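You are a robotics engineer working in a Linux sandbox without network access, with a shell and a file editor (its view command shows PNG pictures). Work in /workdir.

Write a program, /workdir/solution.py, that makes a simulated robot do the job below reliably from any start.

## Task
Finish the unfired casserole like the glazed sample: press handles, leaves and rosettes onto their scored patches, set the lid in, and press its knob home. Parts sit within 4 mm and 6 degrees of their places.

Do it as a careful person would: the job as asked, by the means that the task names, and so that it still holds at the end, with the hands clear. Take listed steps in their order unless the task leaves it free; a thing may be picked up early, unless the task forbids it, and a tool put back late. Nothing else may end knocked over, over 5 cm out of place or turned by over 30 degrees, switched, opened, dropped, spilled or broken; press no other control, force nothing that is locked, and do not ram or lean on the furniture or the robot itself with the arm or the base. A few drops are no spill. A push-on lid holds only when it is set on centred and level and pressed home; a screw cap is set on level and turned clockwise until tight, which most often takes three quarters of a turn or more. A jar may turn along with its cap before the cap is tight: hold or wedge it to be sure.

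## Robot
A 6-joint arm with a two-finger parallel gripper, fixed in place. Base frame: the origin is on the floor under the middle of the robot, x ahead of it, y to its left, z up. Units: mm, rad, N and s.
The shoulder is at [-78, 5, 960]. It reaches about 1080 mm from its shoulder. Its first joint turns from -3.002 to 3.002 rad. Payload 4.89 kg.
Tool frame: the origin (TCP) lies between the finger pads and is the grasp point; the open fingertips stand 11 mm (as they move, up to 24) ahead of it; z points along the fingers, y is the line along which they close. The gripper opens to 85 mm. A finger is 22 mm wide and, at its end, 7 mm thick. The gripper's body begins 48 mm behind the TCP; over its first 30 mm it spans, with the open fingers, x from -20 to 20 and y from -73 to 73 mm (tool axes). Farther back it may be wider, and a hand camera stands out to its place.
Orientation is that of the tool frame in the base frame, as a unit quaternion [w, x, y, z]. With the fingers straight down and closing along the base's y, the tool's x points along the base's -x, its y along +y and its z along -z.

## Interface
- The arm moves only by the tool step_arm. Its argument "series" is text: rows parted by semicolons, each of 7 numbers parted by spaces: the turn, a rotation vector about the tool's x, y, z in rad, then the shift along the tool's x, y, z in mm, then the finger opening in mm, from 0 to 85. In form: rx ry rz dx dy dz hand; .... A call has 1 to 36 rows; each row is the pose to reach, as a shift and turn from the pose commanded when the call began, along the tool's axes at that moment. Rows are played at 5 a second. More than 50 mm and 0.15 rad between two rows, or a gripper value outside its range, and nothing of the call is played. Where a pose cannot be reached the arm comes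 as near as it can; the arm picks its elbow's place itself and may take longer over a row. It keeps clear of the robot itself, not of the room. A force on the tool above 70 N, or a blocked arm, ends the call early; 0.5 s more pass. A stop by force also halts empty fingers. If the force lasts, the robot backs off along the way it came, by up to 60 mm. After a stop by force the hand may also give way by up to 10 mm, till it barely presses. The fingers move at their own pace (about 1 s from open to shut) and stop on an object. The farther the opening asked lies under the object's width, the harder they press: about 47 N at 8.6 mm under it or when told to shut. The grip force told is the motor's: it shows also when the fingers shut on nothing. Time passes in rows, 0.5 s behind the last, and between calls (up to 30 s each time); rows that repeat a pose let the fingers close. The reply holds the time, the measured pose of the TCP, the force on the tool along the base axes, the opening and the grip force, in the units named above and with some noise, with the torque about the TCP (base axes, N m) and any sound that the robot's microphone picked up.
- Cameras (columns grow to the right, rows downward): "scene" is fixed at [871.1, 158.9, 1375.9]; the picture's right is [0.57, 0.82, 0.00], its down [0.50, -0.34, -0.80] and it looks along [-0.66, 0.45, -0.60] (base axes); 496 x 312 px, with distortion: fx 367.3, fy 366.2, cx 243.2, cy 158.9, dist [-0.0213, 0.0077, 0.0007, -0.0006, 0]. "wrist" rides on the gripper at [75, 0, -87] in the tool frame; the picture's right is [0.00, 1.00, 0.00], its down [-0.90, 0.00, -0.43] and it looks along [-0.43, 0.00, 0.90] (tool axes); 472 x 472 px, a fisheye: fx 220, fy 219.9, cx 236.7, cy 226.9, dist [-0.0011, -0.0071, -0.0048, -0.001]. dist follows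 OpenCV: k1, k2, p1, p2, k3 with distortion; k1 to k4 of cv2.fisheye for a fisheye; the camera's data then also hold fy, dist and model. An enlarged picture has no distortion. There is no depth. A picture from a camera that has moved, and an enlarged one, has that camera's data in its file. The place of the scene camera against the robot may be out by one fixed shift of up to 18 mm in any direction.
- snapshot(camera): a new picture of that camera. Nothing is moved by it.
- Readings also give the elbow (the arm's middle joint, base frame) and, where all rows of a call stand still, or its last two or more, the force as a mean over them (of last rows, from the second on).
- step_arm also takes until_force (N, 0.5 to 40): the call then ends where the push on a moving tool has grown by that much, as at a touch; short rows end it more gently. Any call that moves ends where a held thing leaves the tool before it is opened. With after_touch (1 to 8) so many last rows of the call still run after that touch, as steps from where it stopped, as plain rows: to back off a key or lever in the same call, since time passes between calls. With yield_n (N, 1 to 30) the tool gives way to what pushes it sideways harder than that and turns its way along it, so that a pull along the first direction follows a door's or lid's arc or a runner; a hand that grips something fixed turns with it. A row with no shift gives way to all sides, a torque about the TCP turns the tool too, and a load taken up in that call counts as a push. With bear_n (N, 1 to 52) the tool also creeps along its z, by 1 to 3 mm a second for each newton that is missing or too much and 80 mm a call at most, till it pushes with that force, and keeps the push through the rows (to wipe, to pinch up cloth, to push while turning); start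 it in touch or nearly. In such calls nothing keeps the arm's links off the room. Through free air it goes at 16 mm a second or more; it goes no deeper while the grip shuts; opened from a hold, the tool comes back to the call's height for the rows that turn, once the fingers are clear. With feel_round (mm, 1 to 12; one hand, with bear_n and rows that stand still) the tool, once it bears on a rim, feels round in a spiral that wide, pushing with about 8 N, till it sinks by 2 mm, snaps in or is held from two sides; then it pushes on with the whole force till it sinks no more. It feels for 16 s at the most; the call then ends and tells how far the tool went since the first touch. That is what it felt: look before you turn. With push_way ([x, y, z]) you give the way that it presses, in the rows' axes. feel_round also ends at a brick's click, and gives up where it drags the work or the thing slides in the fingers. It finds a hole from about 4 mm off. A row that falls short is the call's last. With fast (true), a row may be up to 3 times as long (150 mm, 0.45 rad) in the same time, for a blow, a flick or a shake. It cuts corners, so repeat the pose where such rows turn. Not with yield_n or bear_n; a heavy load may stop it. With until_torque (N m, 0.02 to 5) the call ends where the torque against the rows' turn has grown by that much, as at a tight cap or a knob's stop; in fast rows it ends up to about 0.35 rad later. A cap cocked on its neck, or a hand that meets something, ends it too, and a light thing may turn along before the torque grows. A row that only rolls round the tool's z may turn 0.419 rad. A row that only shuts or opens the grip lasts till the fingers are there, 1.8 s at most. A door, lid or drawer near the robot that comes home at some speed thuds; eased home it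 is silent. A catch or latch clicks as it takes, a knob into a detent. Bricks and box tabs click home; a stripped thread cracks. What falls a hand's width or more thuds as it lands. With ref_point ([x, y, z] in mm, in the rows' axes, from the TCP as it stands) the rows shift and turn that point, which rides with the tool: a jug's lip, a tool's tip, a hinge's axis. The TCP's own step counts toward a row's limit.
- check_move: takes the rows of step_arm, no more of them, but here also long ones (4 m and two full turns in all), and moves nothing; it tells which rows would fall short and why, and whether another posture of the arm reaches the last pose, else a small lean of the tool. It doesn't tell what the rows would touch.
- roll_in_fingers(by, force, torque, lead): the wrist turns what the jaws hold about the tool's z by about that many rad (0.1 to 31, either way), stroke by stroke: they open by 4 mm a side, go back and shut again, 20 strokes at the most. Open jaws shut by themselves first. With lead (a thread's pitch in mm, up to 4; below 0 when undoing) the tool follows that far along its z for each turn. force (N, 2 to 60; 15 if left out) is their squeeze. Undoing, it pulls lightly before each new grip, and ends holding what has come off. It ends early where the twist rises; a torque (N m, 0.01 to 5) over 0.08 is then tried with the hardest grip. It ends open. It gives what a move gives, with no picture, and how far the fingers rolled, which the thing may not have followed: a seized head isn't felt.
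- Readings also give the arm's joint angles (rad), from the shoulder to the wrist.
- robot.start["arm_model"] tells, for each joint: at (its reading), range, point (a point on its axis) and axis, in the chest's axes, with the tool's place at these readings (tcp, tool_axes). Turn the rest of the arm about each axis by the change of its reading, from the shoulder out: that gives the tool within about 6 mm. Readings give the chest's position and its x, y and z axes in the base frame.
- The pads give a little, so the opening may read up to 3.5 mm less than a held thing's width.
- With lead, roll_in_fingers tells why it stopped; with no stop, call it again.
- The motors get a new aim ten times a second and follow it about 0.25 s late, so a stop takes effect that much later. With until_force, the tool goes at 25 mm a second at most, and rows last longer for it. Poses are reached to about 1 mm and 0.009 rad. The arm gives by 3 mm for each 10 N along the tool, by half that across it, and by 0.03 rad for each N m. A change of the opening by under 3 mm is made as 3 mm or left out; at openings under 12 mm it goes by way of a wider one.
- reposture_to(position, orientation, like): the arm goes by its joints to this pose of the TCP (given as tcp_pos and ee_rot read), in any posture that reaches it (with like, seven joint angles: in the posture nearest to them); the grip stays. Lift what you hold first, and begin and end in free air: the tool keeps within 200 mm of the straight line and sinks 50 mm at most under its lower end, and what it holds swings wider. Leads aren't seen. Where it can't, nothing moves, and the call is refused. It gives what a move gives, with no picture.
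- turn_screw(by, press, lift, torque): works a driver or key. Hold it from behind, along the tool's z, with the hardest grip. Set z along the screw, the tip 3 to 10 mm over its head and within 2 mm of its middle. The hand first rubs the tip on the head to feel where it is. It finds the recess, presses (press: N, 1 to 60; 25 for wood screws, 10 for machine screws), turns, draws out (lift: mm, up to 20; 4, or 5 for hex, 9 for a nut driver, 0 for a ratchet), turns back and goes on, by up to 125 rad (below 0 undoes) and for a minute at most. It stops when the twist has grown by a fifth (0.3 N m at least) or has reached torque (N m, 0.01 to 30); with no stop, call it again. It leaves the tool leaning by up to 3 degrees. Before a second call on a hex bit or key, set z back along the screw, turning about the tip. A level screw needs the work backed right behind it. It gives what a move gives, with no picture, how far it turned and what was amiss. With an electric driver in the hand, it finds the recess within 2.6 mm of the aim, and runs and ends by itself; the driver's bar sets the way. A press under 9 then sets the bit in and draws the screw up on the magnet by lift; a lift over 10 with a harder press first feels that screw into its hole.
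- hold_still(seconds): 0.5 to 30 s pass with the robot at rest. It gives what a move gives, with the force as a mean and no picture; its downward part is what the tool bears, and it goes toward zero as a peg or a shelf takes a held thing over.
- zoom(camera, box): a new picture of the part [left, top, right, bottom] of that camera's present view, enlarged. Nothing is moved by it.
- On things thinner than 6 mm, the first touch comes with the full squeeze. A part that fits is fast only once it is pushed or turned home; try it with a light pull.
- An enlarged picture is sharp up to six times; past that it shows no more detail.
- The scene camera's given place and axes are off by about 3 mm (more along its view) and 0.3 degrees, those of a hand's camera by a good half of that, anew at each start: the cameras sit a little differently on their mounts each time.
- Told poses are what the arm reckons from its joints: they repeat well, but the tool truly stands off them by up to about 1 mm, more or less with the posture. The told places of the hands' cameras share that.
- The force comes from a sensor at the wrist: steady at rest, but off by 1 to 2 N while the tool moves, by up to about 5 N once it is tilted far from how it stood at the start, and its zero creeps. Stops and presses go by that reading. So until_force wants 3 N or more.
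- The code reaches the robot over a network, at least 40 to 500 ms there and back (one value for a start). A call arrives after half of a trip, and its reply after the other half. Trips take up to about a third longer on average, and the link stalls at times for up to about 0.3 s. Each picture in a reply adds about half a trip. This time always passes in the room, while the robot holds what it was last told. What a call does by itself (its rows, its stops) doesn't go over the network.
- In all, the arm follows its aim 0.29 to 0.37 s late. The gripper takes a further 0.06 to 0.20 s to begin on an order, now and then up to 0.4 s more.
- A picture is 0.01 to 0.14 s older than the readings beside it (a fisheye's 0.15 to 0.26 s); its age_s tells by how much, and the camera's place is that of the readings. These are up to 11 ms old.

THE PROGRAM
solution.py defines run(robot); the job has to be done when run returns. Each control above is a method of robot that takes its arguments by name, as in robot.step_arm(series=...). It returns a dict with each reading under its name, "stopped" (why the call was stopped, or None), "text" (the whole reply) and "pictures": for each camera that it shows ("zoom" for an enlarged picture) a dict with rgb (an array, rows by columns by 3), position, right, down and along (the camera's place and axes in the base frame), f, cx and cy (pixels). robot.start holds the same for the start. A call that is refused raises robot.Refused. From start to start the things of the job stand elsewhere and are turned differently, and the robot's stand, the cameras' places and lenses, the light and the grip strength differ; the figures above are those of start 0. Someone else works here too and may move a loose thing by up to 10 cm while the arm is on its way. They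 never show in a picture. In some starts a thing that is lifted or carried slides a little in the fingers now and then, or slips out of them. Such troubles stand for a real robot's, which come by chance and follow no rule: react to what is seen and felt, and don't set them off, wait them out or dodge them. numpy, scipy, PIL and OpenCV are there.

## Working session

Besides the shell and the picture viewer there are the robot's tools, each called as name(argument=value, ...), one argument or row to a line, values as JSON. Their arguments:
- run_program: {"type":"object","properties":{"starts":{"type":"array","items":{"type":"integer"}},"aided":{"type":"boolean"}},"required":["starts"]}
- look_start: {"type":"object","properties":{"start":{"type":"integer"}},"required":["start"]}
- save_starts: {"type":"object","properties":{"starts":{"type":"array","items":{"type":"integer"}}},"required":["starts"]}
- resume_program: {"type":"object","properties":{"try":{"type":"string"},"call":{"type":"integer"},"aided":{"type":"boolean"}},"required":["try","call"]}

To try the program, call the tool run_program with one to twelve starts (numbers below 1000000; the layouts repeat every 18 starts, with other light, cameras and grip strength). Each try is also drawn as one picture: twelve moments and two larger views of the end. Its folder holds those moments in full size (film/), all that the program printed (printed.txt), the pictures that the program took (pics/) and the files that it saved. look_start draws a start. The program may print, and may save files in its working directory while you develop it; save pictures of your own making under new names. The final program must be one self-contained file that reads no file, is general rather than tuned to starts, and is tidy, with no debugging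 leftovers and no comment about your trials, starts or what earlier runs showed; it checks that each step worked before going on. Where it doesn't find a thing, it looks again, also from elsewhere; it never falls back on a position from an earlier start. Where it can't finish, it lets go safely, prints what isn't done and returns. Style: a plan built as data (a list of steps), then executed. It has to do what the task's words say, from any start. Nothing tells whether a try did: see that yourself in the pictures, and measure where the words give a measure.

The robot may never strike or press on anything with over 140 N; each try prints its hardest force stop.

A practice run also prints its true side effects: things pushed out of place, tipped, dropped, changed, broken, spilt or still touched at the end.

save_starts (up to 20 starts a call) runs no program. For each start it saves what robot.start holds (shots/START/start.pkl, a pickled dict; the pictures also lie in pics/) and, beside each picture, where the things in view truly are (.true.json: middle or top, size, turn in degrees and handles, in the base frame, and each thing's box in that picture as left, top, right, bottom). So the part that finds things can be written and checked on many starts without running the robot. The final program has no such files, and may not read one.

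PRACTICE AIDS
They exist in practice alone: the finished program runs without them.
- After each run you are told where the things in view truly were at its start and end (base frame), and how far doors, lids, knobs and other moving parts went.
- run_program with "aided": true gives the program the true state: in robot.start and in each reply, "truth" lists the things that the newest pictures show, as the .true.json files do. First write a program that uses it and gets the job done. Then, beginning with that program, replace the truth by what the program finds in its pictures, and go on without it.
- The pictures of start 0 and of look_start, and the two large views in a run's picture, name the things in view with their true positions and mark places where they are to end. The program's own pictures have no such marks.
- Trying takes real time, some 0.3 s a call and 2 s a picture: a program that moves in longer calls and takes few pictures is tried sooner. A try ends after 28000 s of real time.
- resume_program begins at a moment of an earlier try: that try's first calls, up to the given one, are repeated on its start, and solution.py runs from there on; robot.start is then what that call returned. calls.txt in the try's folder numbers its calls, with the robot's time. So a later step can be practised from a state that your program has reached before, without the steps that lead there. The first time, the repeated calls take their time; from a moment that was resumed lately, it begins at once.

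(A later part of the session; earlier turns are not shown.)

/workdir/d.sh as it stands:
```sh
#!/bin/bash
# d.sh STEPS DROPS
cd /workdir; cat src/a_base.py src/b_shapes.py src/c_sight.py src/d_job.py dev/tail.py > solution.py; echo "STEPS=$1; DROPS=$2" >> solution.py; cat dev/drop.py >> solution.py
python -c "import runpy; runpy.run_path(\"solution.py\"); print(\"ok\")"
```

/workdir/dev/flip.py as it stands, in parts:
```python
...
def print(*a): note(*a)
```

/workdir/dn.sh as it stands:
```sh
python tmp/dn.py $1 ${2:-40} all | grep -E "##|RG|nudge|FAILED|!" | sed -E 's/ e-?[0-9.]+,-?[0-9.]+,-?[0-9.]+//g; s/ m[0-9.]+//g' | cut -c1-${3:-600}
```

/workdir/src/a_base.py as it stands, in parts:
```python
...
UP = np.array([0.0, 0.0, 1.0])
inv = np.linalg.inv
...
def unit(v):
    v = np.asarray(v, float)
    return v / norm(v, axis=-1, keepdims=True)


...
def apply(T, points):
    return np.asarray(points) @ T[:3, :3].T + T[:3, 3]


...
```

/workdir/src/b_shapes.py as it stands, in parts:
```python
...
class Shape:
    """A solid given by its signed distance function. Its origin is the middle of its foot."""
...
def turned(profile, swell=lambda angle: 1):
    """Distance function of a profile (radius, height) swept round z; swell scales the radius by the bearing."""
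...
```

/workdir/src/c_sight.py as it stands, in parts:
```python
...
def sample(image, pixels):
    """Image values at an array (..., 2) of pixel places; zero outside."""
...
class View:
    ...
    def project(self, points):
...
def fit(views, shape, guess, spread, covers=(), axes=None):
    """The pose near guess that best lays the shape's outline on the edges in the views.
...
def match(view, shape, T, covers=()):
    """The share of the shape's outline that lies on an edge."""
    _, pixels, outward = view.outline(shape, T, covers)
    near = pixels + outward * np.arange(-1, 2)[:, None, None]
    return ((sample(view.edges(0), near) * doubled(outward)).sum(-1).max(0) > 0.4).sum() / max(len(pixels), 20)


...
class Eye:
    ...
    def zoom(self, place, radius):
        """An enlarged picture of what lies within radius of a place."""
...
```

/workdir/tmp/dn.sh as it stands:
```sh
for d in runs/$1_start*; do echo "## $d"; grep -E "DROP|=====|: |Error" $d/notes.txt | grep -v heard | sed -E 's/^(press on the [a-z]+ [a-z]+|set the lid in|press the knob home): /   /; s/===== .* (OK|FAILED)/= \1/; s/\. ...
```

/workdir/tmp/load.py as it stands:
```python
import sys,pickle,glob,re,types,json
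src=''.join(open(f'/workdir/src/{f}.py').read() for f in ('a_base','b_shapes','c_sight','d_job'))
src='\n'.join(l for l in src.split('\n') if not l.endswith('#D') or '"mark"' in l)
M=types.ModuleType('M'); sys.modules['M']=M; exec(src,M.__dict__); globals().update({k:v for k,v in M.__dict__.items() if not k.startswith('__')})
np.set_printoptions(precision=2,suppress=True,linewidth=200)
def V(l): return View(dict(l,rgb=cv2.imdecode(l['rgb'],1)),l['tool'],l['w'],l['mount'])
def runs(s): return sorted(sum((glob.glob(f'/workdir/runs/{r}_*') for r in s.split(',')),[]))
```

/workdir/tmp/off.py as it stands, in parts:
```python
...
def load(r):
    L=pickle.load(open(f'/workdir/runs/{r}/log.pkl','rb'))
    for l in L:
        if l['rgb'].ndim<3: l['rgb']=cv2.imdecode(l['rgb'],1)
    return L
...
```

resume_program(
  try="093_start71",
  call=200,
)

```text
start 71: the program ran to its end; ended at 519 s after 63 calls; force stops 0; side effects: none; picture: runs/114_start71/film.png
truly, at the start (base frame, mm): loop handle middle [508.0, 531.0, 780.0], turned 48.0 degrees; loop handle middle [567.0, 477.0, 780.0], turned 48.0 degrees; clay leaf middle [454.0, 472.0, 769.0], turned -42.0 degrees; clay leaf middle [513.0, 418.0, 769.0], turned -42.0 degrees; clay rosette middle [400.0, 413.0, 769.0], turned -42.0 degrees; clay rosette middle [459.0, 359.0, 769.0], turned -42.0 degrees; knobless lid middle [253.0, 905.0, 757.0], turned 64.0 degrees; clay knob middle [187.0, 683.0, 754.0], turned -138.0 degrees; red tape gun middle [668.0, 306.0, 769.0], turned 55.0 degrees; slate slab middle [484.0, 445.0, 752.0], turned -42.0 degrees; brown carton left bottom flap middle [755.0, 69.0, 748.0], turned to 0.0 degrees (shut 90.0, open 0.0); brown carton left wall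 middle [810.0, 124.0, 748.0], turned to 2.0 degrees (shut 90.0, open 0.0); brown carton front bottom flap middle [770.0, 49.0, 742.0], turned to 0.0 degrees (shut 90.0, open 0.0)
truly, at the end (base frame, mm): loop handle middle [418.0, 570.0, 843.0], turned 45.0 degrees; loop handle middle [279.0, 709.0, 843.0], turned 45.0 degrees; clay leaf middle [362.0, 550.0, 836.0], turned -171.0 degrees; clay leaf middle [258.0, 652.0, 836.0], turned 81.0 degrees; clay rosette middle [307.0, 559.0, 835.0], turned 64.0 degrees; clay rosette middle [267.0, 599.0, 836.0], turned 27.0 degrees; knobless lid middle [348.0, 640.0, 873.0], turned 18.0 degrees; clay knob middle [187.0, 683.0, 754.0], turned -138.0 degrees; unfired casserole middle [348.0, 640.0, 803.0], turned -45.0 degrees; slate slab middle [484.0, 445.0, 752.0], turned -42.0 degrees; glazed sample middle [491.0, 951.0, 929.0], turned -45.0 degrees; sample plinth middle [491.0, 951.0, 795.0], turned -45.0 degrees
truly, parts that move: brown carton left bottom flap turns from 90 (shut) to 0 (open) degrees: 0 at the start, 0 to 0 on the way, 0 at the end; brown carton left wall turns from 90 (shut) to 0 (open) degrees: 2 at the start, 2 to 2 on the way, 2 at the end; brown carton front bottom flap turns from 90 (shut) to 0 (open) degrees: 0 at the start, 0 to 0 on the way, 0 at the end
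set the lid in OK #27 c61
```

```bash
cd /workdir && for r in 112_start67 113_start69 114_start71; do echo "== $r"; grep -v "check\|^survey\|^pot\|^   lid\|^   knob\|in hand\|touch\|^sample\|^lid at" runs/$r/notes.txt | cut -c1-130 | head -22; done; python - <<'E'
import cv2,glob,numpy as np
f=sorted(glob.glob('/workdir/runs/113_start69/film/*.png'))
cv2.imwrite('/workdir/tmp/m.png',np.vstack([np.hstack([cv2.imread(x) for x in f[i:i+3]]) for i in (3,6)]))
E
```

```text
== 112_start67
   found lid 164.4,915.8,740.0 0.00 #9 c17
   locate lid 179.0,935.2,757.1 179.8 1.00 1.00,1.00,1.00 #25 c45
   regrasp 454.0 49.0 lean 0.00 44.0 w 13.0 tip 71.2 room 23.0 #26 c48
   rock 82.7 #26 c48
   pushed 49.3 #26 c52
   locate lid 179.3,936.5,758.1 153.9 1.00 1.00,1.00,1.00 #40 c73
   regrasp 431.0 49.1 lean 0.00 44.0 w 13.0 tip 71.1 room 18.0 #41 c76
   width 12.0 46.4 #41 c81
   down -7.3 #42 c92
   found lid 455.5,498.8,765.0 0.00 #44 c98
set the lid in OK #50 c115
== 113_start69
   found lid 162.4,774.1,740.0 0.00 #9 c17
   found lid 216.6,819.6,740.0 0.00 #12 c24
   locate lid 148.3,806.6,758.1 154.2 1.00 1.00,1.00,1.00 #28 c52
   regrasp 448.0 57.5 lean 48.6 -44.0 w 13.0 tip 70.1 room 33.9 #29 c54
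set the lid in: the fingers met something beside the lid #29 c59
   locate lid 151.4,802.8,758.0 154.1 1.00 1.00,1.00,1.00 #45 c83
   regrasp 464.0 117.5 lean 48.1 -44.0 w 13.0 tip 69.5 room 35.1 #46 c85
set the lid in: the fingers met something beside the lid #46 c90
   locate lid 154.1,798.9,758.2 154.0 1.00 1.00,1.00,1.00 #62 c114
   regrasp 443.0 47.9 lean 50.3 -44.0 w 13.0 tip 60.0 room 29.2 #63 c116
   rock 82.9 #63 c116
   pushed 51.5 #63 c120
   locate lid 153.0,812.0,757.4 153.8 1.00 1.00,1.00,1.00 #77 c141
   regrasp 461.0 47.5 lean 52.0 -44.0 w 13.0 tip 58.0 room 25.7 #78 c143
   width 15.7 46.9 #78 c148
   down -3.3 #79 c157
   found lid 516.0,517.8,765.0 0.00 #81 c163
set the lid in OK #87 c180
== 114_start71
   found lid 252.5,904.8,740.0 0.00 #9 c17
   found lid 191.4,836.9,740.0 0.00 #13 c26
      heard: thud #15 c33
   found lid 177.5,890.0,740.0 0.00 #21 c44
set the lid in OK #27 c61
```

View /workdir/tmp/m.png

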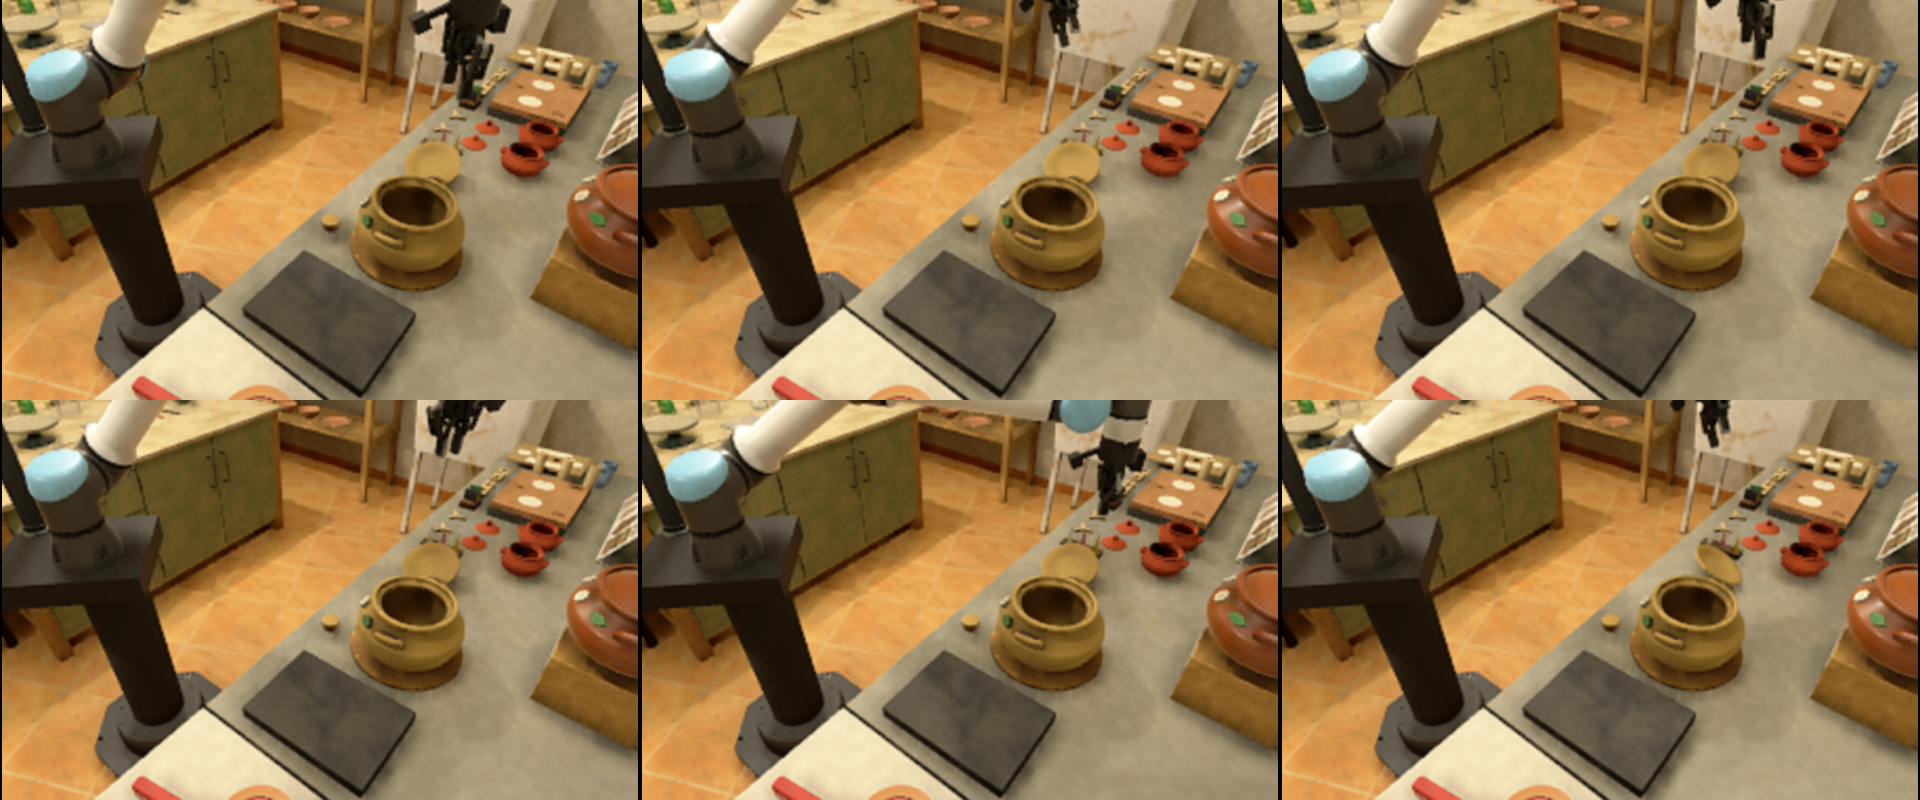

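```bash
cd /workdir && sed -n 272,284p runs/113_start69/calls.txt | tr '\n' ';'; ls runs/113_start69/film | tr '\n' ' '
```

```text
272 531.6 s step_arm;273 531.7 s zoom;274 533.7 s step_arm;275 533.8 s zoom;276 544.0 s step_arm;277 544.0 s zoom;278 554.4 s step_arm;279 558.2 s step_arm;280 562.0 s step_arm;281 565.4 s step_arm;282 569.7 s step_arm;283 571.3 s step_arm;284 573.1 s step_arm;00_428s.png 01_428s.png 02_479s.png 03_504s.png 04_532s.png 05_596s.png 06_631s.png 07_708s.png 08_751s.png 09_798s.png 10_854s.png 11_865s.png 
```

```bash
cd /workdir && cat > solution.py <<'E'
def run(robot):
    print(robot.start["text"][:420])
    robot.zoom(camera="scene", box=[260, 60, 410, 180]); robot.snapshot(camera="wrist")
E
```

```text
(no output)
```

resume_program(
  try="113_start69",
  call=281,
)

```text
start 69: the program ran to its end; ended at 566 s after 2 calls; force stops 0; side effects: ks cone2 is still touched; picture: runs/115_start69/film.png
truly, at the start (base frame, mm): loop handle middle [558.0, 583.0, 780.0], turned 46.0 degrees; loop handle middle [615.0, 527.0, 780.0], turned 46.0 degrees; clay leaf middle [502.0, 525.0, 769.0], turned -44.0 degrees; clay leaf middle [559.0, 470.0, 769.0], turned -44.0 degrees; clay rosette middle [446.0, 468.0, 769.0], turned -44.0 degrees; clay rosette middle [504.0, 412.0, 769.0], turned -44.0 degrees; knobless lid middle [162.0, 774.0, 757.0], turned 59.0 degrees; clay knob middle [311.0, 534.0, 754.0], turned -57.0 degrees
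truly, at the end (base frame, mm): loop handle middle [316.0, 744.0, 844.0], turned 45.0 degrees; loop handle middle [455.0, 605.0, 843.0], turned 46.0 degrees; clay leaf middle [398.0, 585.0, 836.0], turned -170.0 degrees; clay leaf middle [296.0, 688.0, 837.0], turned 82.0 degrees; clay rosette middle [342.0, 594.0, 835.0], turned 63.0 degrees; clay rosette middle [304.0, 633.0, 835.0], turned 28.0 degrees; knobless lid middle [150.0, 805.0, 759.0], turned 52.0 degrees; clay knob middle [311.0, 534.0, 754.0], turned -57.0 degrees; pink witness cone middle [56.0, 866.0, 774.0], turned -43.0 degrees; white witness cone middle [32.0, 839.0, 774.0], turned -43.0 degrees; dark cone rack middle [55.0, 864.0, 748.0], turned 47.0 degrees; yellow witness cone middle [81.0, 892.0, 774.0], turned -43.0 degrees; little red lid middle [32.0, 965.0, 753.0], turned -45.0 degrees; three-point stilt middle [-44.0, 911.0, 746.0], turned -45.0 degrees; little red pot middle [158.0, 1030.0, 769.0], turned -45.0 degrees; three-point stilt middle [-107.0, 974.0, 746.0], turned -45.0 degrees
t: 565.4
tcp_pos: [79.5, 822.4, 822.4]
ee_rot: [0.194, 0.78, 0.472, 0.362]
force: [-0.3, -0.7, 4.9]
wrist_torque: [0.07, 0.38, 0.0]
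grip_width: 33.6
finger_force: 0.1
joint angles: [1.604, 1.068, 0.0, 0.993, 2.079, 2.417, -2.632]
elbow: [40.1, 372.1, 1165.2]
joints allow a turn about the tool's z of: [5.585, -0.349]
chest position: [0.0, -0.0, 960.2]
chest axes: [[1.0, 0.0, 0.0], [0.0, 1.0, 0.0001], [0.0, -0.0001, 1.
```

```bash
cd /workdir && cat tmp/dn.py | head -30; ./d.sh "[0,1,2,3,4,5,6,7]" "[1,3,5,7]"
```

```text
import sys,glob,re
N=int(sys.argv[2]) if len(sys.argv)>2 else 12
for d in sorted(glob.glob(f'runs/{sys.argv[1]}*')):
    print('##',d[5:]); cur=[]
    for l in open(d+'/notes.txt'):
        l=l.strip()
        if not re.search(r'DROP|=====|: |Error|locate|truly|regrasp|nudge|pushed|^width|^found',l) or 'heard' in l or 'by the test' in l: continue
        l=re.sub(r'^(press on the \w+ \w+|set the lid in|press the knob home): ','!',l)
        if l.startswith('locate'):
            w=l.split(); l=f"loc {re.sub(r'[.]\d+','',w[2])} t{float(w[3]):.0f} m{w[4]} {w[-2]}"
        elif l.startswith('truly'): l='e'+l.split()[-3]
        elif l.startswith('found'): l='found'
        elif l.startswith('regrasp'):
            w=l.split(); l=f"RG {float(w[4]):.0f}/{float(w[5]):.0f} w{w[7]} t{float(w[9]):.0f} r{w[11]}"
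        elif l.startswith('width'): w=l.split(); l=f"={w[1]} {w[-1]}"
        elif l.startswith('DROP'): w=l.split(); l=f"DROP {re.sub(r'[.]\d+','',w[5])} {w[-1]}"
        if l.startswith('====='):
            w=l.split(); ok=w[-3]=='OK'
            print(' *',w[-5],w[-4],w[-3],'|',' '.join(cur[:N]) if not ok or len(sys.argv)>3 else f"{sum(c.startswith('RG') for c in cur)} regrasps "+' '.join(c for c in cur if c[0]=='!')); cur=[]
        else: cur.append(l)
ok
```

run_program(
  starts=[100,101,102,103,104,105],
  aided=true,
)

```text
start 100: the program ran to its end; ended at 3411 s after 1446 calls; force stops 0; side effects: none; picture: runs/116_start100/film.png
truly, at the start (base frame, mm): loop handle middle [555.0, 568.0, 780.0], turned 41.0 degrees; loop handle middle [607.0, 508.0, 780.0], turned 41.0 degrees; clay leaf middle [494.0, 516.0, 769.0], turned -49.0 degrees; clay leaf middle [546.0, 455.0, 769.0], turned -49.0 degrees; clay rosette middle [434.0, 464.0, 769.0], turned -49.0 degrees; clay rosette middle [486.0, 403.0, 769.0], turned -49.0 degrees; knobless lid middle [301.0, 934.0, 757.0], turned 103.0 degrees; clay knob middle [143.0, 748.0, 754.0], turned -154.0 degrees; white witness cone middle [33.0, 839.0, 774.0], turned -45.0 degrees; pink witness cone middle [58.0, 864.0, 774.0], turned -45.0 degrees; unfired casserole middle [385.0, 675.0, 803.0], turned -45.0 degrees; dark cone rack middle [57.0, 863.0, 748.0], turned 45.0 degrees; yellow witness cone middle [84.0, 890.0, 774.0], turned -45.0 degrees; three-point stilt middle [-44.0, 911.0, 746.0], turned -45.0 degrees
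truly, at the end (base frame, mm): loop handle middle [452.0, 602.0, 844.0], turned 44.0 degrees; clay leaf middle [396.0, 583.0, 836.0], turned -172.0 degrees; clay leaf middle [295.0, 687.0, 836.0], turned -99.0 degrees; clay rosette middle [343.0, 592.0, 835.0], turned 62.0 degrees; clay rosette middle [303.0, 632.0, 835.0], turned 115.0 degrees; knobless lid middle [385.0, 672.0, 873.0], turned 88.0 degrees; clay knob middle [385.0, 672.0, 893.0], turned 14.0 degrees; unfired casserole middle [384.0, 673.0, 803.0], turned -45.0 degrees; slate slab middle [520.0, 486.0, 752.0], turned -49.0 degrees; glazed sample middle [527.0, 986.0, 929.0], turned -45.0 degrees
truly, parts that move: brown carton left wall turns from 90 (shut) to 0 (open) degrees: 2 at the start, 2 to 2 on the way, 2 at the end; brown carton left top flap turns from 90 (shut) to 0 (open) degrees: 0 at the start, 0 to 0 on the way, 0 at the end; brown carton front top flap turns from 90 (shut) to 0 (open) degrees: 0 at the start, 0 to 0 on the way, 0 at the end; brown carton back top flap turns from 90 (shut) to 0 (open) degrees: 0 at the start, 0 to 0 on the way, 0 at the end

start 101: the program ran to its end; ended at 3392 s after 1450 calls; force stops 0; side effects: none; picture: runs/116_start101/film.png
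truly, at the start (base frame, mm): loop handle middle [449.0, 622.0, 780.0], turned 45.0 degrees; loop handle middle [507.0, 566.0, 780.0], turned 45.0 degrees; clay leaf middle [393.0, 565.0, 769.0], turned -45.0 degrees; clay leaf middle [450.0, 509.0, 769.0], turned -45.0 degrees; clay rosette middle [337.0, 508.0, 769.0], turned -45.0 degrees; clay rosette middle [394.0, 452.0, 769.0], turned -45.0 degrees; knobless lid middle [66.0, 824.0, 757.0], turned -137.0 degrees; clay knob middle [231.0, 955.0, 754.0], turned -113.0 degrees; red tape gun middle [598.0, 377.0, 769.0], turned 55.0 degrees; slate slab middle [422.0, 537.0, 752.0], turned -45.0 degrees; brown carton left bottom flap middle [684.0, 140.0, 748.0], turned to 0.0 degrees (shut 90.0, open 0.0); brown carton left wall middle [739.0, 195.0, 748.0], turned to 2.0 degrees (shut 90.0, open 0.0); brown carton front bottom flap middle [699.0, 119.0, 742.0], turned to 0.0 degrees (shut 90.0, open 0.0)
truly, at the end (base frame, mm): loop handle middle [343.0, 639.0, 844.0], turned 45.0 degrees; clay leaf middle [185.0, 722.0, 837.0], turned 81.0 degrees; clay leaf middle [288.0, 619.0, 836.0], turned -171.0 degrees; clay rosette middle [232.0, 627.0, 836.0], turned 64.0 degrees; clay rosette middle [193.0, 666.0, 835.0], turned -28.0 degrees; knobless lid middle [274.0, 708.0, 873.0], turned -152.0 degrees; clay knob middle [160.0, 1135.0, 754.0], turned -156.0 degrees; unfired casserole middle [273.0, 708.0, 803.0], turned -45.0 degrees; slate slab middle [422.0, 537.0, 752.0], turned -45.0 degrees; glazed sample middle [421.0, 1022.0, 929.0], turned -45.0 degrees
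truly, parts that move: brown carton left bottom flap turns from 90 (shut) to 0 (open) degrees: 0 at the start, 0 to 0 on the way, 0 at the end; brown carton left wall turns from 90 (shut) to 0 (open) degrees: 2 at the start, 2 to 2 on the way, 2 at the end; brown carton front bottom flap turns from 90 (shut) to 0 (open) degrees: 0 at the start, 0 to 0 on the way, 0 at the end; brown carton left top flap turns from 90 (shut) to 0 (open) degrees: 0 at the start, 0 to 0 on the way, 0 at the end; brown carton front top flap turns from 90 (shut) to 0 (open) degrees: 0 at the start, 0 to 0 on the way, 0 at the end

start 102: the program ran to its end; ended at 1086 s after 535 calls; force stops 0; side effects: none; picture: runs/116_start102/film.png
truly, at the start (base frame, mm): loop handle middle [497.0, 464.0, 780.0], turned 44.0 degrees; loop handle middle [552.0, 407.0, 780.0], turned 44.0 degrees; clay leaf middle [439.0, 409.0, 769.0], turned -46.0 degrees; clay leaf middle [495.0, 351.0, 769.0], turned -46.0 degrees; clay rosette middle [382.0, 353.0, 769.0], turned -46.0 degrees; clay rosette middle [437.0, 296.0, 769.0], turned -46.0 degrees; knobless lid middle [277.0, 818.0, 757.0], turned 151.0 degrees; clay knob middle [201.0, 676.0, 754.0], turned -179.0 degrees; red tape gun middle [668.0, 235.0, 769.0], turned 55.0 degrees; brown carton left bottom flap middle [755.0, -2.0, 748.0], turned to 0.0 degrees (shut 90.0, open 0.0); brown carton front bottom flap middle [770.0, -22.0, 742.0], turned to 0.0 degrees (shut 90.0, open 0.0); brown carton left wall middle [810.0, 53.0, 748.0], turned to 2.0 degrees (shut 90.0, open 0.0); brown carton middle [827.0, 35.0, 742.0], turned -45.0 degrees; brown carton left top flap middle [864.0, 108.0, 748.0], turned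 to 0.0 degrees (shut 90.0, open 0.0); slate slab middle [467.0, 380.0, 752.0], turned -46.0 degrees
truly, at the end (base frame, mm): loop handle middle [280.0, 638.0, 844.0], turned 45.0 degrees; loop handle middle [419.0, 500.0, 844.0], turned 45.0 degrees; clay leaf middle [259.0, 581.0, 836.0], turned -99.0 degrees; clay leaf middle [361.0, 479.0, 836.0], turned 11.0 degrees; clay rosette middle [268.0, 527.0, 835.0], turned 83.0 degrees; clay rosette middle [308.0, 487.0, 836.0], turned 64.0 degrees; knobless lid middle [348.0, 568.0, 873.0], turned 137.0 degrees; clay knob middle [348.0, 568.0, 893.0], turned -165.0 degrees; unfired casserole middle [348.0, 568.0, 803.0], turned -45.0 degrees; slate slab middle [467.0, 380.0, 752.0], turned -46.0 degrees; glazed sample middle [491.0, 880.0, 929.0], turned -45.0 degrees; sample plinth middle [491.0, 880.0, 795.0], turned -45.0 degrees
truly, parts that move: brown carton left bottom flap turns from 90 (shut) to 0 (open) degrees: 0 at the start, 0 to 0 on the way, 0 at the end; brown carton front bottom flap turns from 90 (shut) to 0 (open) degrees: 0 at the start, 0 to 0 on the way, 0 at the end; brown carton left wall turns from 90 (shut) to 0 (open) degrees: 2 at the start, 2 to 2 on the way, 2 at the end; brown carton left top flap turns from 90 (shut) to 0 (open) degrees: 0 at the start, 0 to 0 on the way, 0 at the end; brown carton front top flap turns from 90 (shut) to 0 (open) degrees: 0 at the start, 0 to 0 on the way, 0 at the end

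start 103: the program ran to its end; ended at 1923 s after 816 calls; force stops 0; side effects: cas knob on the floor; picture: runs/116_start103/film.png
truly, at the start (base frame, mm): loop handle middle [444.0, 605.0, 780.0], turned 45.0 degrees; loop handle middle [500.0, 548.0, 780.0], turned 45.0 degrees; clay leaf middle [387.0, 548.0, 769.0], turned -45.0 degrees; clay leaf middle [444.0, 491.0, 769.0], turned -45.0 degrees; clay rosette middle [331.0, 491.0, 769.0], turned -45.0 degrees; clay rosette middle [387.0, 435.0, 769.0], turned -45.0 degrees; knobless lid middle [164.0, 916.0, 757.0], turned 65.0 degrees; clay knob middle [57.0, 639.0, 754.0], turned -125.0 degrees; red tape gun middle [562.0, 342.0, 769.0], turned 55.0 degrees; slate slab middle [416.0, 520.0, 752.0], turned -45.0 degrees; unfired casserole middle [244.0, 675.0, 803.0], turned -45.0 degrees
truly, at the end (base frame, mm): loop handle middle [306.0, 609.0, 843.0], turned 47.0 degrees; loop handle middle [164.0, 745.0, 844.0], turned 46.0 degrees; clay leaf middle [252.0, 589.0, 836.0], turned -169.0 degrees; clay leaf middle [146.0, 687.0, 837.0], turned -98.0 degrees; clay rosette middle [155.0, 634.0, 836.0], turned 154.0 degrees; clay rosette middle [196.0, 595.0, 836.0], turned 65.0 degrees; knobless lid middle [236.0, 677.0, 873.0], turned 51.0 degrees; unfired casserole middle [235.0, 677.0, 803.0], turned -43.0 degrees; slate slab middle [416.0, 520.0, 752.0], turned -45.0 degrees; glazed sample middle [385.0, 986.0, 929.0], turned -45.0 degrees; yellow witness cone middle [-58.0, 890.0, 774.0], turned -45.0 degrees; sample plinth middle [385.0, 986.0, 795.0], turned -45.0 degrees
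truly, parts that move: brown carton left top flap turns from 90 (shut) to 0 (open) degrees: 0 at the start, 0 to 0 on the way, 0 at the end; brown carton left wall turns from 90 (shut) to 0 (open) degrees: 2 at the start, 2 to 2 on the way, 2 at the end; brown carton front top flap turns from 90 (shut) to 0 (open) degrees: 0 at the start, 0 to 0 on the way, 0 at the end; brown carton left bottom flap turns from 90 (shut) to 0 (open) degrees: 0 at the start, 0 to 0 on the way, 0 at the end; brown carton front bottom flap turns from 90 (shut) to 0 (open) degrees: 0 at the start, 0 to 0 on the way, 0 at the end

start 104: the program ran to its end; ended at 808 s after 384 calls; force stops 0; side effects: none; picture: runs/116_start104/film.png
truly, at the start (base frame, mm): loop handle middle [507.0, 522.0, 780.0], turned 43.0 degrees; loop handle middle [561.0, 464.0, 780.0], turned 43.0 degrees; clay leaf middle [448.0, 467.0, 769.0], turned -47.0 degrees; clay leaf middle [503.0, 409.0, 769.0], turned -47.0 degrees; clay rosette middle [390.0, 412.0, 769.0], turned -47.0 degrees; clay rosette middle [445.0, 354.0, 769.0], turned -47.0 degrees; knobless lid middle [233.0, 861.0, 757.0], turned -110.0 degrees; clay knob middle [56.0, 659.0, 754.0], turned -39.0 degrees; unfired casserole middle [315.0, 605.0, 803.0], turned -45.0 degrees; slate slab middle [476.0, 438.0, 752.0], turned -47.0 degrees
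truly, at the end (base frame, mm): loop handle middle [244.0, 675.0, 844.0], turned 45.0 degrees; loop handle middle [383.0, 536.0, 843.0], turned 45.0 degrees; clay leaf middle [224.0, 618.0, 836.0], turned -99.0 degrees; clay leaf middle [327.0, 516.0, 836.0], turned 9.0 degrees; clay rosette middle [232.0, 564.0, 836.0], turned -63.0 degrees; clay rosette middle [271.0, 525.0, 836.0], turned 62.0 degrees; knobless lid middle [313.0, 605.0, 873.0], turned -125.0 degrees; clay knob middle [313.0, 605.0, 893.0], turned 44.0 degrees; unfired casserole middle [313.0, 605.0, 803.0], turned -45.0 degrees; slate slab middle [476.0, 438.0, 752.0], turned -47.0 degrees; glazed sample middle [456.0, 916.0, 929.0], turned -45.0 degrees; sample plinth middle [456.0, 916.0, 795.0], turned -45.0 degrees
truly, parts that move: brown carton left top flap turns from 90 (shut) to 0 (open) degrees: 0 at the start, 0 to 0 on the way, 0 at the end; brown carton left wall turns from 90 (shut) to 0 (open) degrees: 2 at the start, 2 to 2 on the way, 2 at the end; brown carton left bottom flap turns from 90 (shut) to 0 (open) degrees: 0 at the start, 0 to 0 on the way, 0 at the end; brown carton front bottom flap turns from 90 (shut) to 0 (open) degrees: 0 at the start, 0 to 0 on the way, 0 at the end; brown carton front top flap turns from 90 (shut) to 0 (open) degrees: 0 at the start, 0 to 0 on the way, 0 at the end

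start 105: the program ran to its end; ended at 2300 s after 1000 calls; force stops 0; side effects: cas knob on the floor; picture: runs/116_start105/film.png
truly, at the start (base frame, mm): loop handle middle [558.0, 583.0, 780.0], turned 46.0 degrees; loop handle middle [615.0, 527.0, 780.0], turned 46.0 degrees; clay leaf middle [502.0, 525.0, 769.0], turned -44.0 degrees; clay leaf middle [559.0, 470.0, 769.0], turned -44.0 degrees; clay rosette middle [446.0, 468.0, 769.0], turned -44.0 degrees; clay rosette middle [504.0, 412.0, 769.0], turned -44.0 degrees; knobless lid middle [162.0, 774.0, 757.0], turned 59.0 degrees; clay knob middle [311.0, 534.0, 754.0], turned -57.0 degrees; unfired casserole middle [385.0, 675.0, 803.0], turned -45.0 degrees; slate slab middle [531.0, 497.0, 752.0], turned -44.0 degrees
truly, at the end (base frame, mm): loop handle middle [456.0, 600.0, 844.0], turned 45.0 degrees; loop handle middle [319.0, 740.0, 843.0], turned 44.0 degrees; clay leaf middle [353.0, 510.0, 748.0], turned -91.0 degrees; clay leaf middle [298.0, 683.0, 836.0], turned 81.0 degrees; clay rosette middle [307.0, 627.0, 836.0], turned -28.0 degrees; clay rosette middle [345.0, 589.0, 835.0], turned 62.0 degrees; knobless lid middle [387.0, 671.0, 873.0], turned 44.0 degrees; unfired casserole middle [387.0, 670.0, 803.0], turned -45.0 degrees; slate slab middle [531.0, 497.0, 752.0], turned -44.0 degrees; glazed sample middle [527.0, 986.0, 929.0], turned -45.0 degrees
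truly, parts that move: brown carton left top flap turns from 90 (shut) to 0 (open) degrees: 0 at the start, 0 to 0 on the way, 0 at the end; brown carton left wall turns from 90 (shut) to 0 (open) degrees: 2 at the start, 2 to 2 on the way, 2 at the end; brown carton left bottom flap turns from 90 (shut) to 0 (open) degrees: 0 at the start, 0 to 0 on the way, 0 at the end; brown carton front bottom flap turns from 90 (shut) to 0 (open) degrees: 0 at the start, 0 to 0 on the way, 0 at the end; brown carton front top flap turns from 90 (shut) to 0 (open) degrees: 0 at the start, 0 to 0 on the way, 0 at the end
```

```bash
cd /workdir && sed -i 's/regrasp|nudge/regrasp|rock|nudge/' tmp/dn.py; ./dn.sh 116 14 330
```

```text
## 116_start100
 * second handle FAILED | found DROP 284,775,822 c52 loc 467,734,747 t28 #61 loc 378,578,772 t56 #63 loc 471,728,749 t30 #65 loc 232,338,751 t100 #89 loc 368,287,755 t28 #102 loc 267,389,750 t13 #104 loc 479,663,765 t64 #106 loc 328,756,753 t96 #119 nudge 36.0 12.0 2.5 0.30 -28.0 #120 c204 pushed 48.7 #120 c209 loc 461,740,747 t
 * knob home OK | found DROP 382,672,922 c1303 found RG 0/0 w37.2 t0 r3.9 =25.2 c1317 found !the knob is not where it was #803 c1334 loc 519,483,778 t180 #815 RG 60/-44 w37.2 t76 r2.0 =37.6 c1360 loc 434,472,781 t68 #830 RG -31/38 w37.2 t0 r7.2 =37.6 c1400
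## 116_start101
 * second handle FAILED | found DROP 180,810,826 c60 loc 235,815,749 t124 #41 RG -15/60 w57.5 t49 r3.5 =58.4 c95 !it slipped out of the fingers #42 c96 loc 649,459,765 t63 #81 loc 636,461,765 t20 #83 loc 325,616,750 t33 #96 loc 360,769,758 t13 #98 loc 279,608,769 t16 #100 loc 370,746,769 t11 #113 loc 138,424,757 t24 #126
 * second leaf OK | found DROP 137,730,802 c886 loc 93,733,743 t177 #569 RG -44/60 w16.8 t76 r1.6 =16.8 c919 loc 428,555,772 t87 #581 RG 0/60 w32.0 t27 r2.9 =32.0 c952 found
 * knob home FAILED | found DROP 257,801,922 c1178 loc 375,687,768 t67 #670 loc 159,1133,752 t180 #680 !the knob can be neither pinched nor pushed as it lies #681 c1210 loc 159,1134,752 t180 #691 !the knob can be neither pinched nor pushed as it lies #692 c1227 loc 159,1133,752 t180 #701 !the knob can be neither pinched nor push
## 116_start102
 * second leaf OK | found DROP 196,593,760 c143 found RG 0/0 w32.0 t0 r0.56 =32.0 c163 found
 * knob home OK | found DROP 234,653,922 c307 found !the knob is not where it was #122 c316 loc 145,642,753 t180 #135 RG 60/-44 w37.2 t76 r2.0 =37.4 c343 loc 470,379,782 t70 #147 loc 470,379,782 t70 #149 loc 470,379,782 t70 #151 loc 253,558,763 t81 #170 loc 470,379,782 t69 #213 loc 469,379,781 t70 #233
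## 116_start103
 * second handle OK | found DROP 145,775,832 c51 loc 155,749,751 t104 #39 RG 32/-44 w15.3 t30 r0.54 =16.0 c86 loc 483,571,771 t96 #54 RG 44/-44 w57.5 t8 r3.1 =58.4 c122 found !the handle sits askew in the fingers #73 c188 loc 383,493,780 t1 #90
 * second rosette OK | found DROP 282,524,790 c377 loc 259,545,744 t179 #163 RG -44/60 w24.0 t75 r0.29 =24.0 c410 loc 417,523,777 t89 #175 RG 15/-44 w24.0 t30 r3.7 =24.0 c443 found
 * knob home FAILED | found DROP 57,640,900 c513 loc 274,1003,752 t91 m-0.6 #268 loc 280,1000,749 t87 m-0.9 #270 loc 276,984,766 t59 m-0.6 #272 loc 270,1005,758 t100 m-0.9 #274 loc 60,522,740 t31 #302 loc 14,545,754 t35 #304 loc 14,546,753 t23 #306 !no loose knob was found #306 c673 loc 278,989,753 t127 m-0.5 #375 loc 279,996,75
## 116_start104
 * second rosette OK | found DROP 189,542,821 c201 loc 140,506,744 t178 #99 RG 60/-44 w24.0 t74 r0.69 =24.0 c242 loc 479,441,776 t89 #114 RG -16/60 w24.0 t14 r2.2 =24.0 c278 found
## 116_start105
 * second handle OK | found DROP 289,771,849 c49 loc 300,792,746 t98 #39 RG 0/-44 w15.4 t46 r1.6 =15.2 c85 loc 574,556,771 t97 #54 RG 0/60 w57.5 t37 r6.7 =58.4 c122 loc 496,479,771 t97 #69 RG 0/60 w57.5 t37 r6.6 =58.4 c159
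 * second leaf OK | found DROP 258,593,760 c419 found !the leaf sits askew in the fingers #178 c446 found RG 52/52 w32.0 t0 r0.36 =32.0 c466 found
 * second rosette OK | found DROP 254,601,793 c544 loc 206,573,744 t179 #225 RG 60/-44 w24.0 t75 r0.57 =24.1 c578 loc 529,495,776 t90 #236 RG 0/60 w24.0 t30 r4.4 =24.1 c612 found
 * knob home FAILED | found DROP 376,650,922 c680 loc 312,776,747 t48 #275 loc 421,991,747 t134 m-0.4 #342 loc 424,994,747 t32 m-0.9 #344 loc 425,989,752 t123 m-1.0 #346 loc 538,878,751 t42 m-0.7 #348 loc 162,547,747 t139 #375 loc 117,567,745 t158 #377 !no loose knob was found #377 c839 loc 297,771,751 t70 #391 loc 422,991,749 t
```

```bash
cd /workdir && grep -n "locate knob\|regrasp\|knob home\|down\|width" runs/116_start102/notes.txt | tail -14 | cut -c1-140; echo; grep "locate\|nudge\|pushed\|handle:" runs/116_start100/notes.txt | awk '$1!="locate" || $5>0.55' | head -14 | cut -c1-140;  echo; grep "locate\|nudge\|pushed\|handle:\|heard" runs/116_start101/notes.txt | awk '$1!="locate" || $5>0.55' | head -10 | cut -c1-140; python - <<'E'
import cv2,numpy as np
cv2.imwrite('/workdir/tmp/m.png',np.vstack([cv2.imread(f'/workdir/runs/116_start{s}/film.png')[600:] for s in (100,101)]))
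E
```

```text
89:   regrasp 1003.0 131.9 lean 60.0 -44.0 w 37.2 tip 76.1 room 2.0 #136 c338
90:   width 37.4 38.3 #136 c343
91:   down -1.8 #137 c353
92:   locate knob 470.3,379.5,782.7 69.7 0.69 0.74,0.67,0.65 #147 c370
93:   locate knob 470.3,379.5,782.6 69.8 0.68 0.71,0.66,0.68 #149 c374
94:   locate knob 470.3,379.4,782.8 69.9 0.70 0.75,0.66,0.69 #151 c378
95:   locate knob 253.2,558.1,763.9 81.2 0.23 0.60,0.23,0.23 #170 c404
96:   locate knob 470.1,379.1,782.8 68.8 0.70 0.78,0.67,0.65 #213 c453
97:   locate knob 469.9,379.6,781.9 70.4 0.72 0.79,0.67,0.70 #233 c478
99:   regrasp 332.0 19.3 lean -16.8 55.2 w 37.2 tip 0.00 room 3.0 #234 c481
100:   width 37.4 38.9 #234 c485
101:   down 2.0 #235 c494
102:press the knob home: the arm fell short #235 c498
112:===== press the knob home OK #244 c532

press on the second handle: dropped by the test #22 c53
   locate handle 328.1,756.6,753.6 95.6 0.81 0.85,0.94,0.65 #119 c201
   nudge 36.0 12.0 2.5 0.30 -28.0 #120 c204
   pushed 48.7 #120 c209
   locate handle 346.2,759.2,755.5 96.2 0.72 0.82,0.74,0.70 #223 c355
press on the second handle: the handle can be neither pinched nor pushed as it lies #224 c358
press on the second handle: no loose handle was found #406 c638
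   locate handle 467.1,735.3,750.3 33.3 0.65 0.87,0.62,0.64 #516 c806
   locate handle 428.7,986.3,732.9 75.0 0.71 1.00,0.91,0.85 #533 c834
press on the second handle: the handle can be neither pinched nor pushed as it lies #534 c837
   locate handle 429.7,984.0,734.5 69.4 0.63 1.00,1.00,0.65 #679 c1038
press on the second handle: no loose handle was found #720 c1108
   locate knob 519.5,483.3,778.0 179.6 0.97 0.98,0.99,0.96 #815 c1352
   locate knob 434.2,472.6,781.6 68.5 0.70 0.68,0.72,0.70 #830 c1391

press on the second handle: dropped by the test #24 c61
   locate handle 235.4,815.1,749.2 124.3 0.85 0.87,0.87,0.83 #41 c87
press on the second handle: it slipped out of the fingers #42 c96
   locate handle 353.6,779.5,744.6 25.9 0.57 1.00,0.52,0.66 #167 c297
press on the second handle: no loose handle was found #221 c371
   locate handle 358.5,773.7,749.4 28.7 0.59 0.94,0.46,0.75 #277 c444
   locate handle 366.9,759.9,734.5 28.5 0.56 0.70,0.55,0.78 #279 c448
   locate handle 361.3,769.6,754.2 29.9 0.61 0.88,0.44,0.68 #283 c456
   locate handle 353.2,778.1,755.6 40.9 0.84 1.00,0.75 #346 c547
press on the second handle: the handle can be neither pinched nor pushed as it lies #347 c550
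```

View /workdir/tmp/m.png

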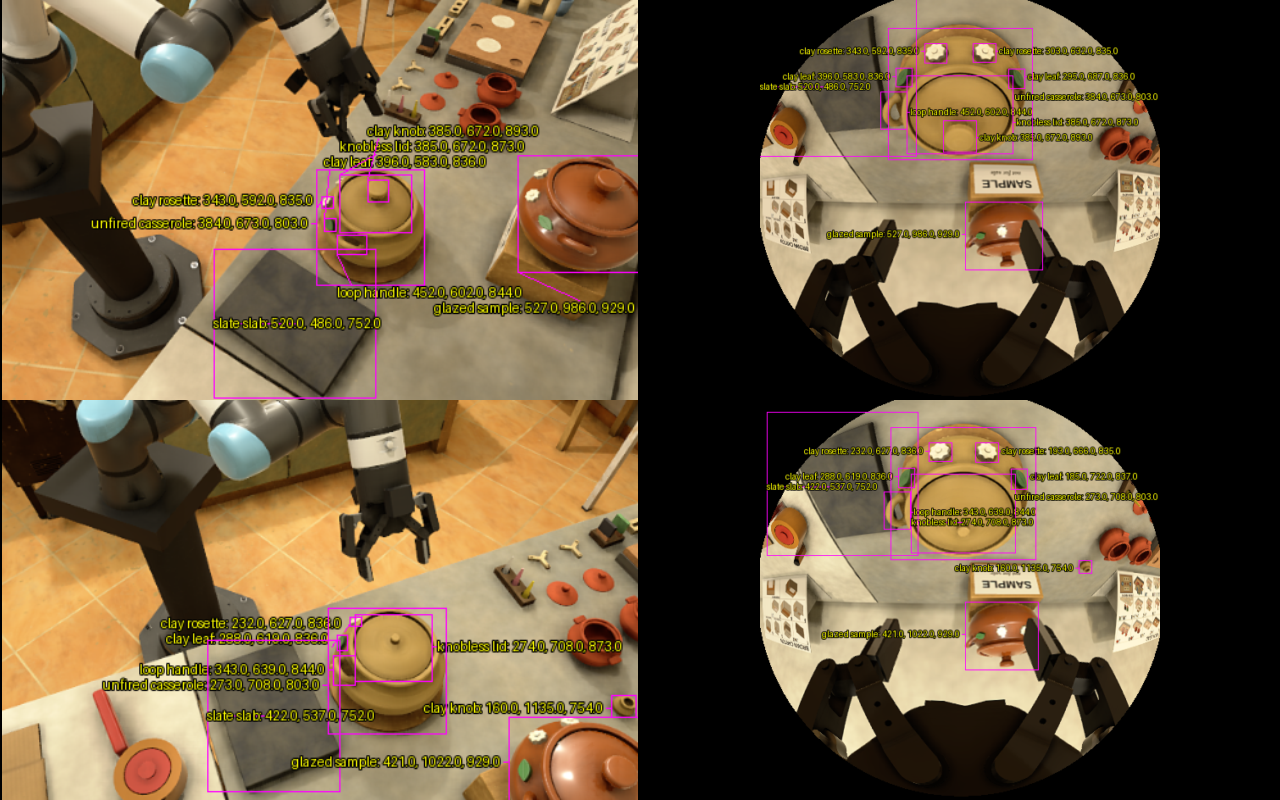

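```bash
cd /workdir && python tmp/sh.py 116_start102:143,146,147,134,135,237 3 480
```

```text
(no output)
```

View /workdir/tmp/m.png

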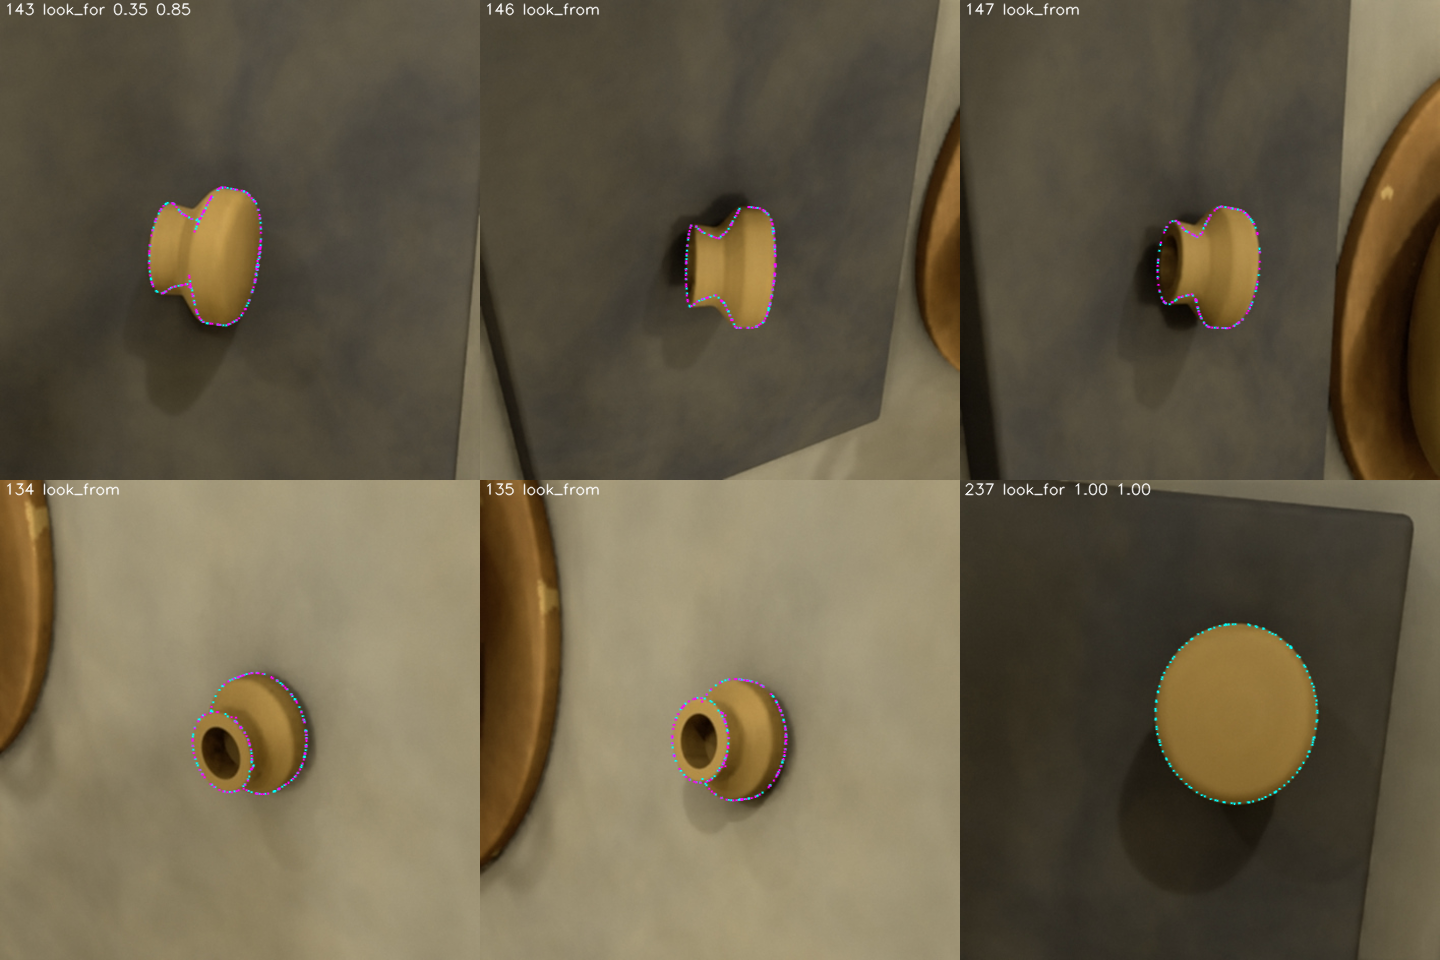

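```bash
cd /workdir/tmp && cat > kn.py <<'E'
from load import *
L=pickle.load(open('/workdir/runs/116_start102/log.pkl','rb'))
for name,prof in dict(old=[(13, 0), (10.8, 2.9), (8.8, 9), (11.8, 12.7), (19.2, 17), (18.9, 23.2), (17.3, 25.6), (8, 28)],
  a=[(13,0),(11,3),(11,9),(19.2,17),(18.9,23.2),(17.3,25.6),(8,28)],
  b=[(13,0),(11,3),(11,10),(19.1,16.5),(19,23),(17,25.6),(8,28)],
  c=[(13,0),(13,1.2),(11,4),(11,10),(19.1,17),(19,23),(17,25.6),(8,28)],
  d=[(13,0),(13,1.2),(11,4),(11,10),(17,14),(19.1,18),(19,22.5),(16,26),(8,28)]).items():
    S=Shape(turned(prof),20,28,tries=150000); o=[]
    for idx in ((144,146,147),(134,135)):
        vs=[V(L[i]) for i in idx]; T=L[idx[-1]]['fits'][-1][1]
        T=fit(vs,S,T,(1,1,1,3,3,3)); o+=[round(float(match(v,S,T)),2) for v in vs]
    print(name,o)
E
python kn.py
```

```text
old [0.72, 0.65, 0.62, 0.99, 0.98]
a [0.72, 0.86, 0.77, 0.94, 0.92]
b [0.74, 0.78, 0.75, 0.92, 0.91]
c [0.7, 0.78, 0.75, 0.95, 0.89]
d [0.75, 0.84, 0.83, 0.89, 0.94]
```

```bash
cd /workdir/tmp && cat > kn2.py <<'E'
from load import *
L=pickle.load(open('/workdir/runs/116_start102/log.pkl','rb'))
v=V(L[146]); T=L[147]['fits'][-1][1]
eye=apply(inv(T),v.eye); side=unit(np.cross(UP,eye)); print(np.degrees(np.arcsin(unit(eye)[2])))
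rs=np.arange(0,24,0.1)
for z in np.arange(0,29,1.5):
    o=[]
    for s in (1,-1):
        c=sample(v.picture['rgb'].astype(np.float32),v.project(apply(T,rs[:,None]*side*s+z*UP)))[:,0]
        o.append(rs[np.argmin(ndimage.gaussian_filter1d(c,3,order=1))])
    print(z,round(np.mean(o),1),end=' | ')
E
python kn2.py
```

```text
-8.729745884740995
0.0 12.9 | 1.5 12.8 | 3.0 12.6 | 4.5 12.5 | 6.0 12.4 | 7.5 12.3 | 9.0 12.7 | 10.5 14.0 | 12.0 15.3 | 13.5 16.8 | 15.0 18.0 | 16.5 19.0 | 18.0 19.0 | 19.5 19.0 | 21.0 19.0 | 22.5 18.9 | 24.0 18.6 | 25.5 17.9 | 27.0 16.0 | 28.5 12.5 | 
```

```bash
cd /workdir/tmp && sed -i 's/  a=\[.*/  a=[(13,0),(12,9),(19.1,17),(19,23.2),(17.3,25.6),(8,28)],/; s/  b=\[.*/  b=[(13,0),(12,9),(19,17),(19,23),(16,26.3),(8,28)],/' kn.py && python kn.py | head -3
```

```text
old [0.72, 0.65, 0.62, 0.99, 0.98]
a [0.94, 1.0, 0.95, 0.94, 0.91]
b [0.97, 1.0, 0.99, 0.94, 0.91]
```

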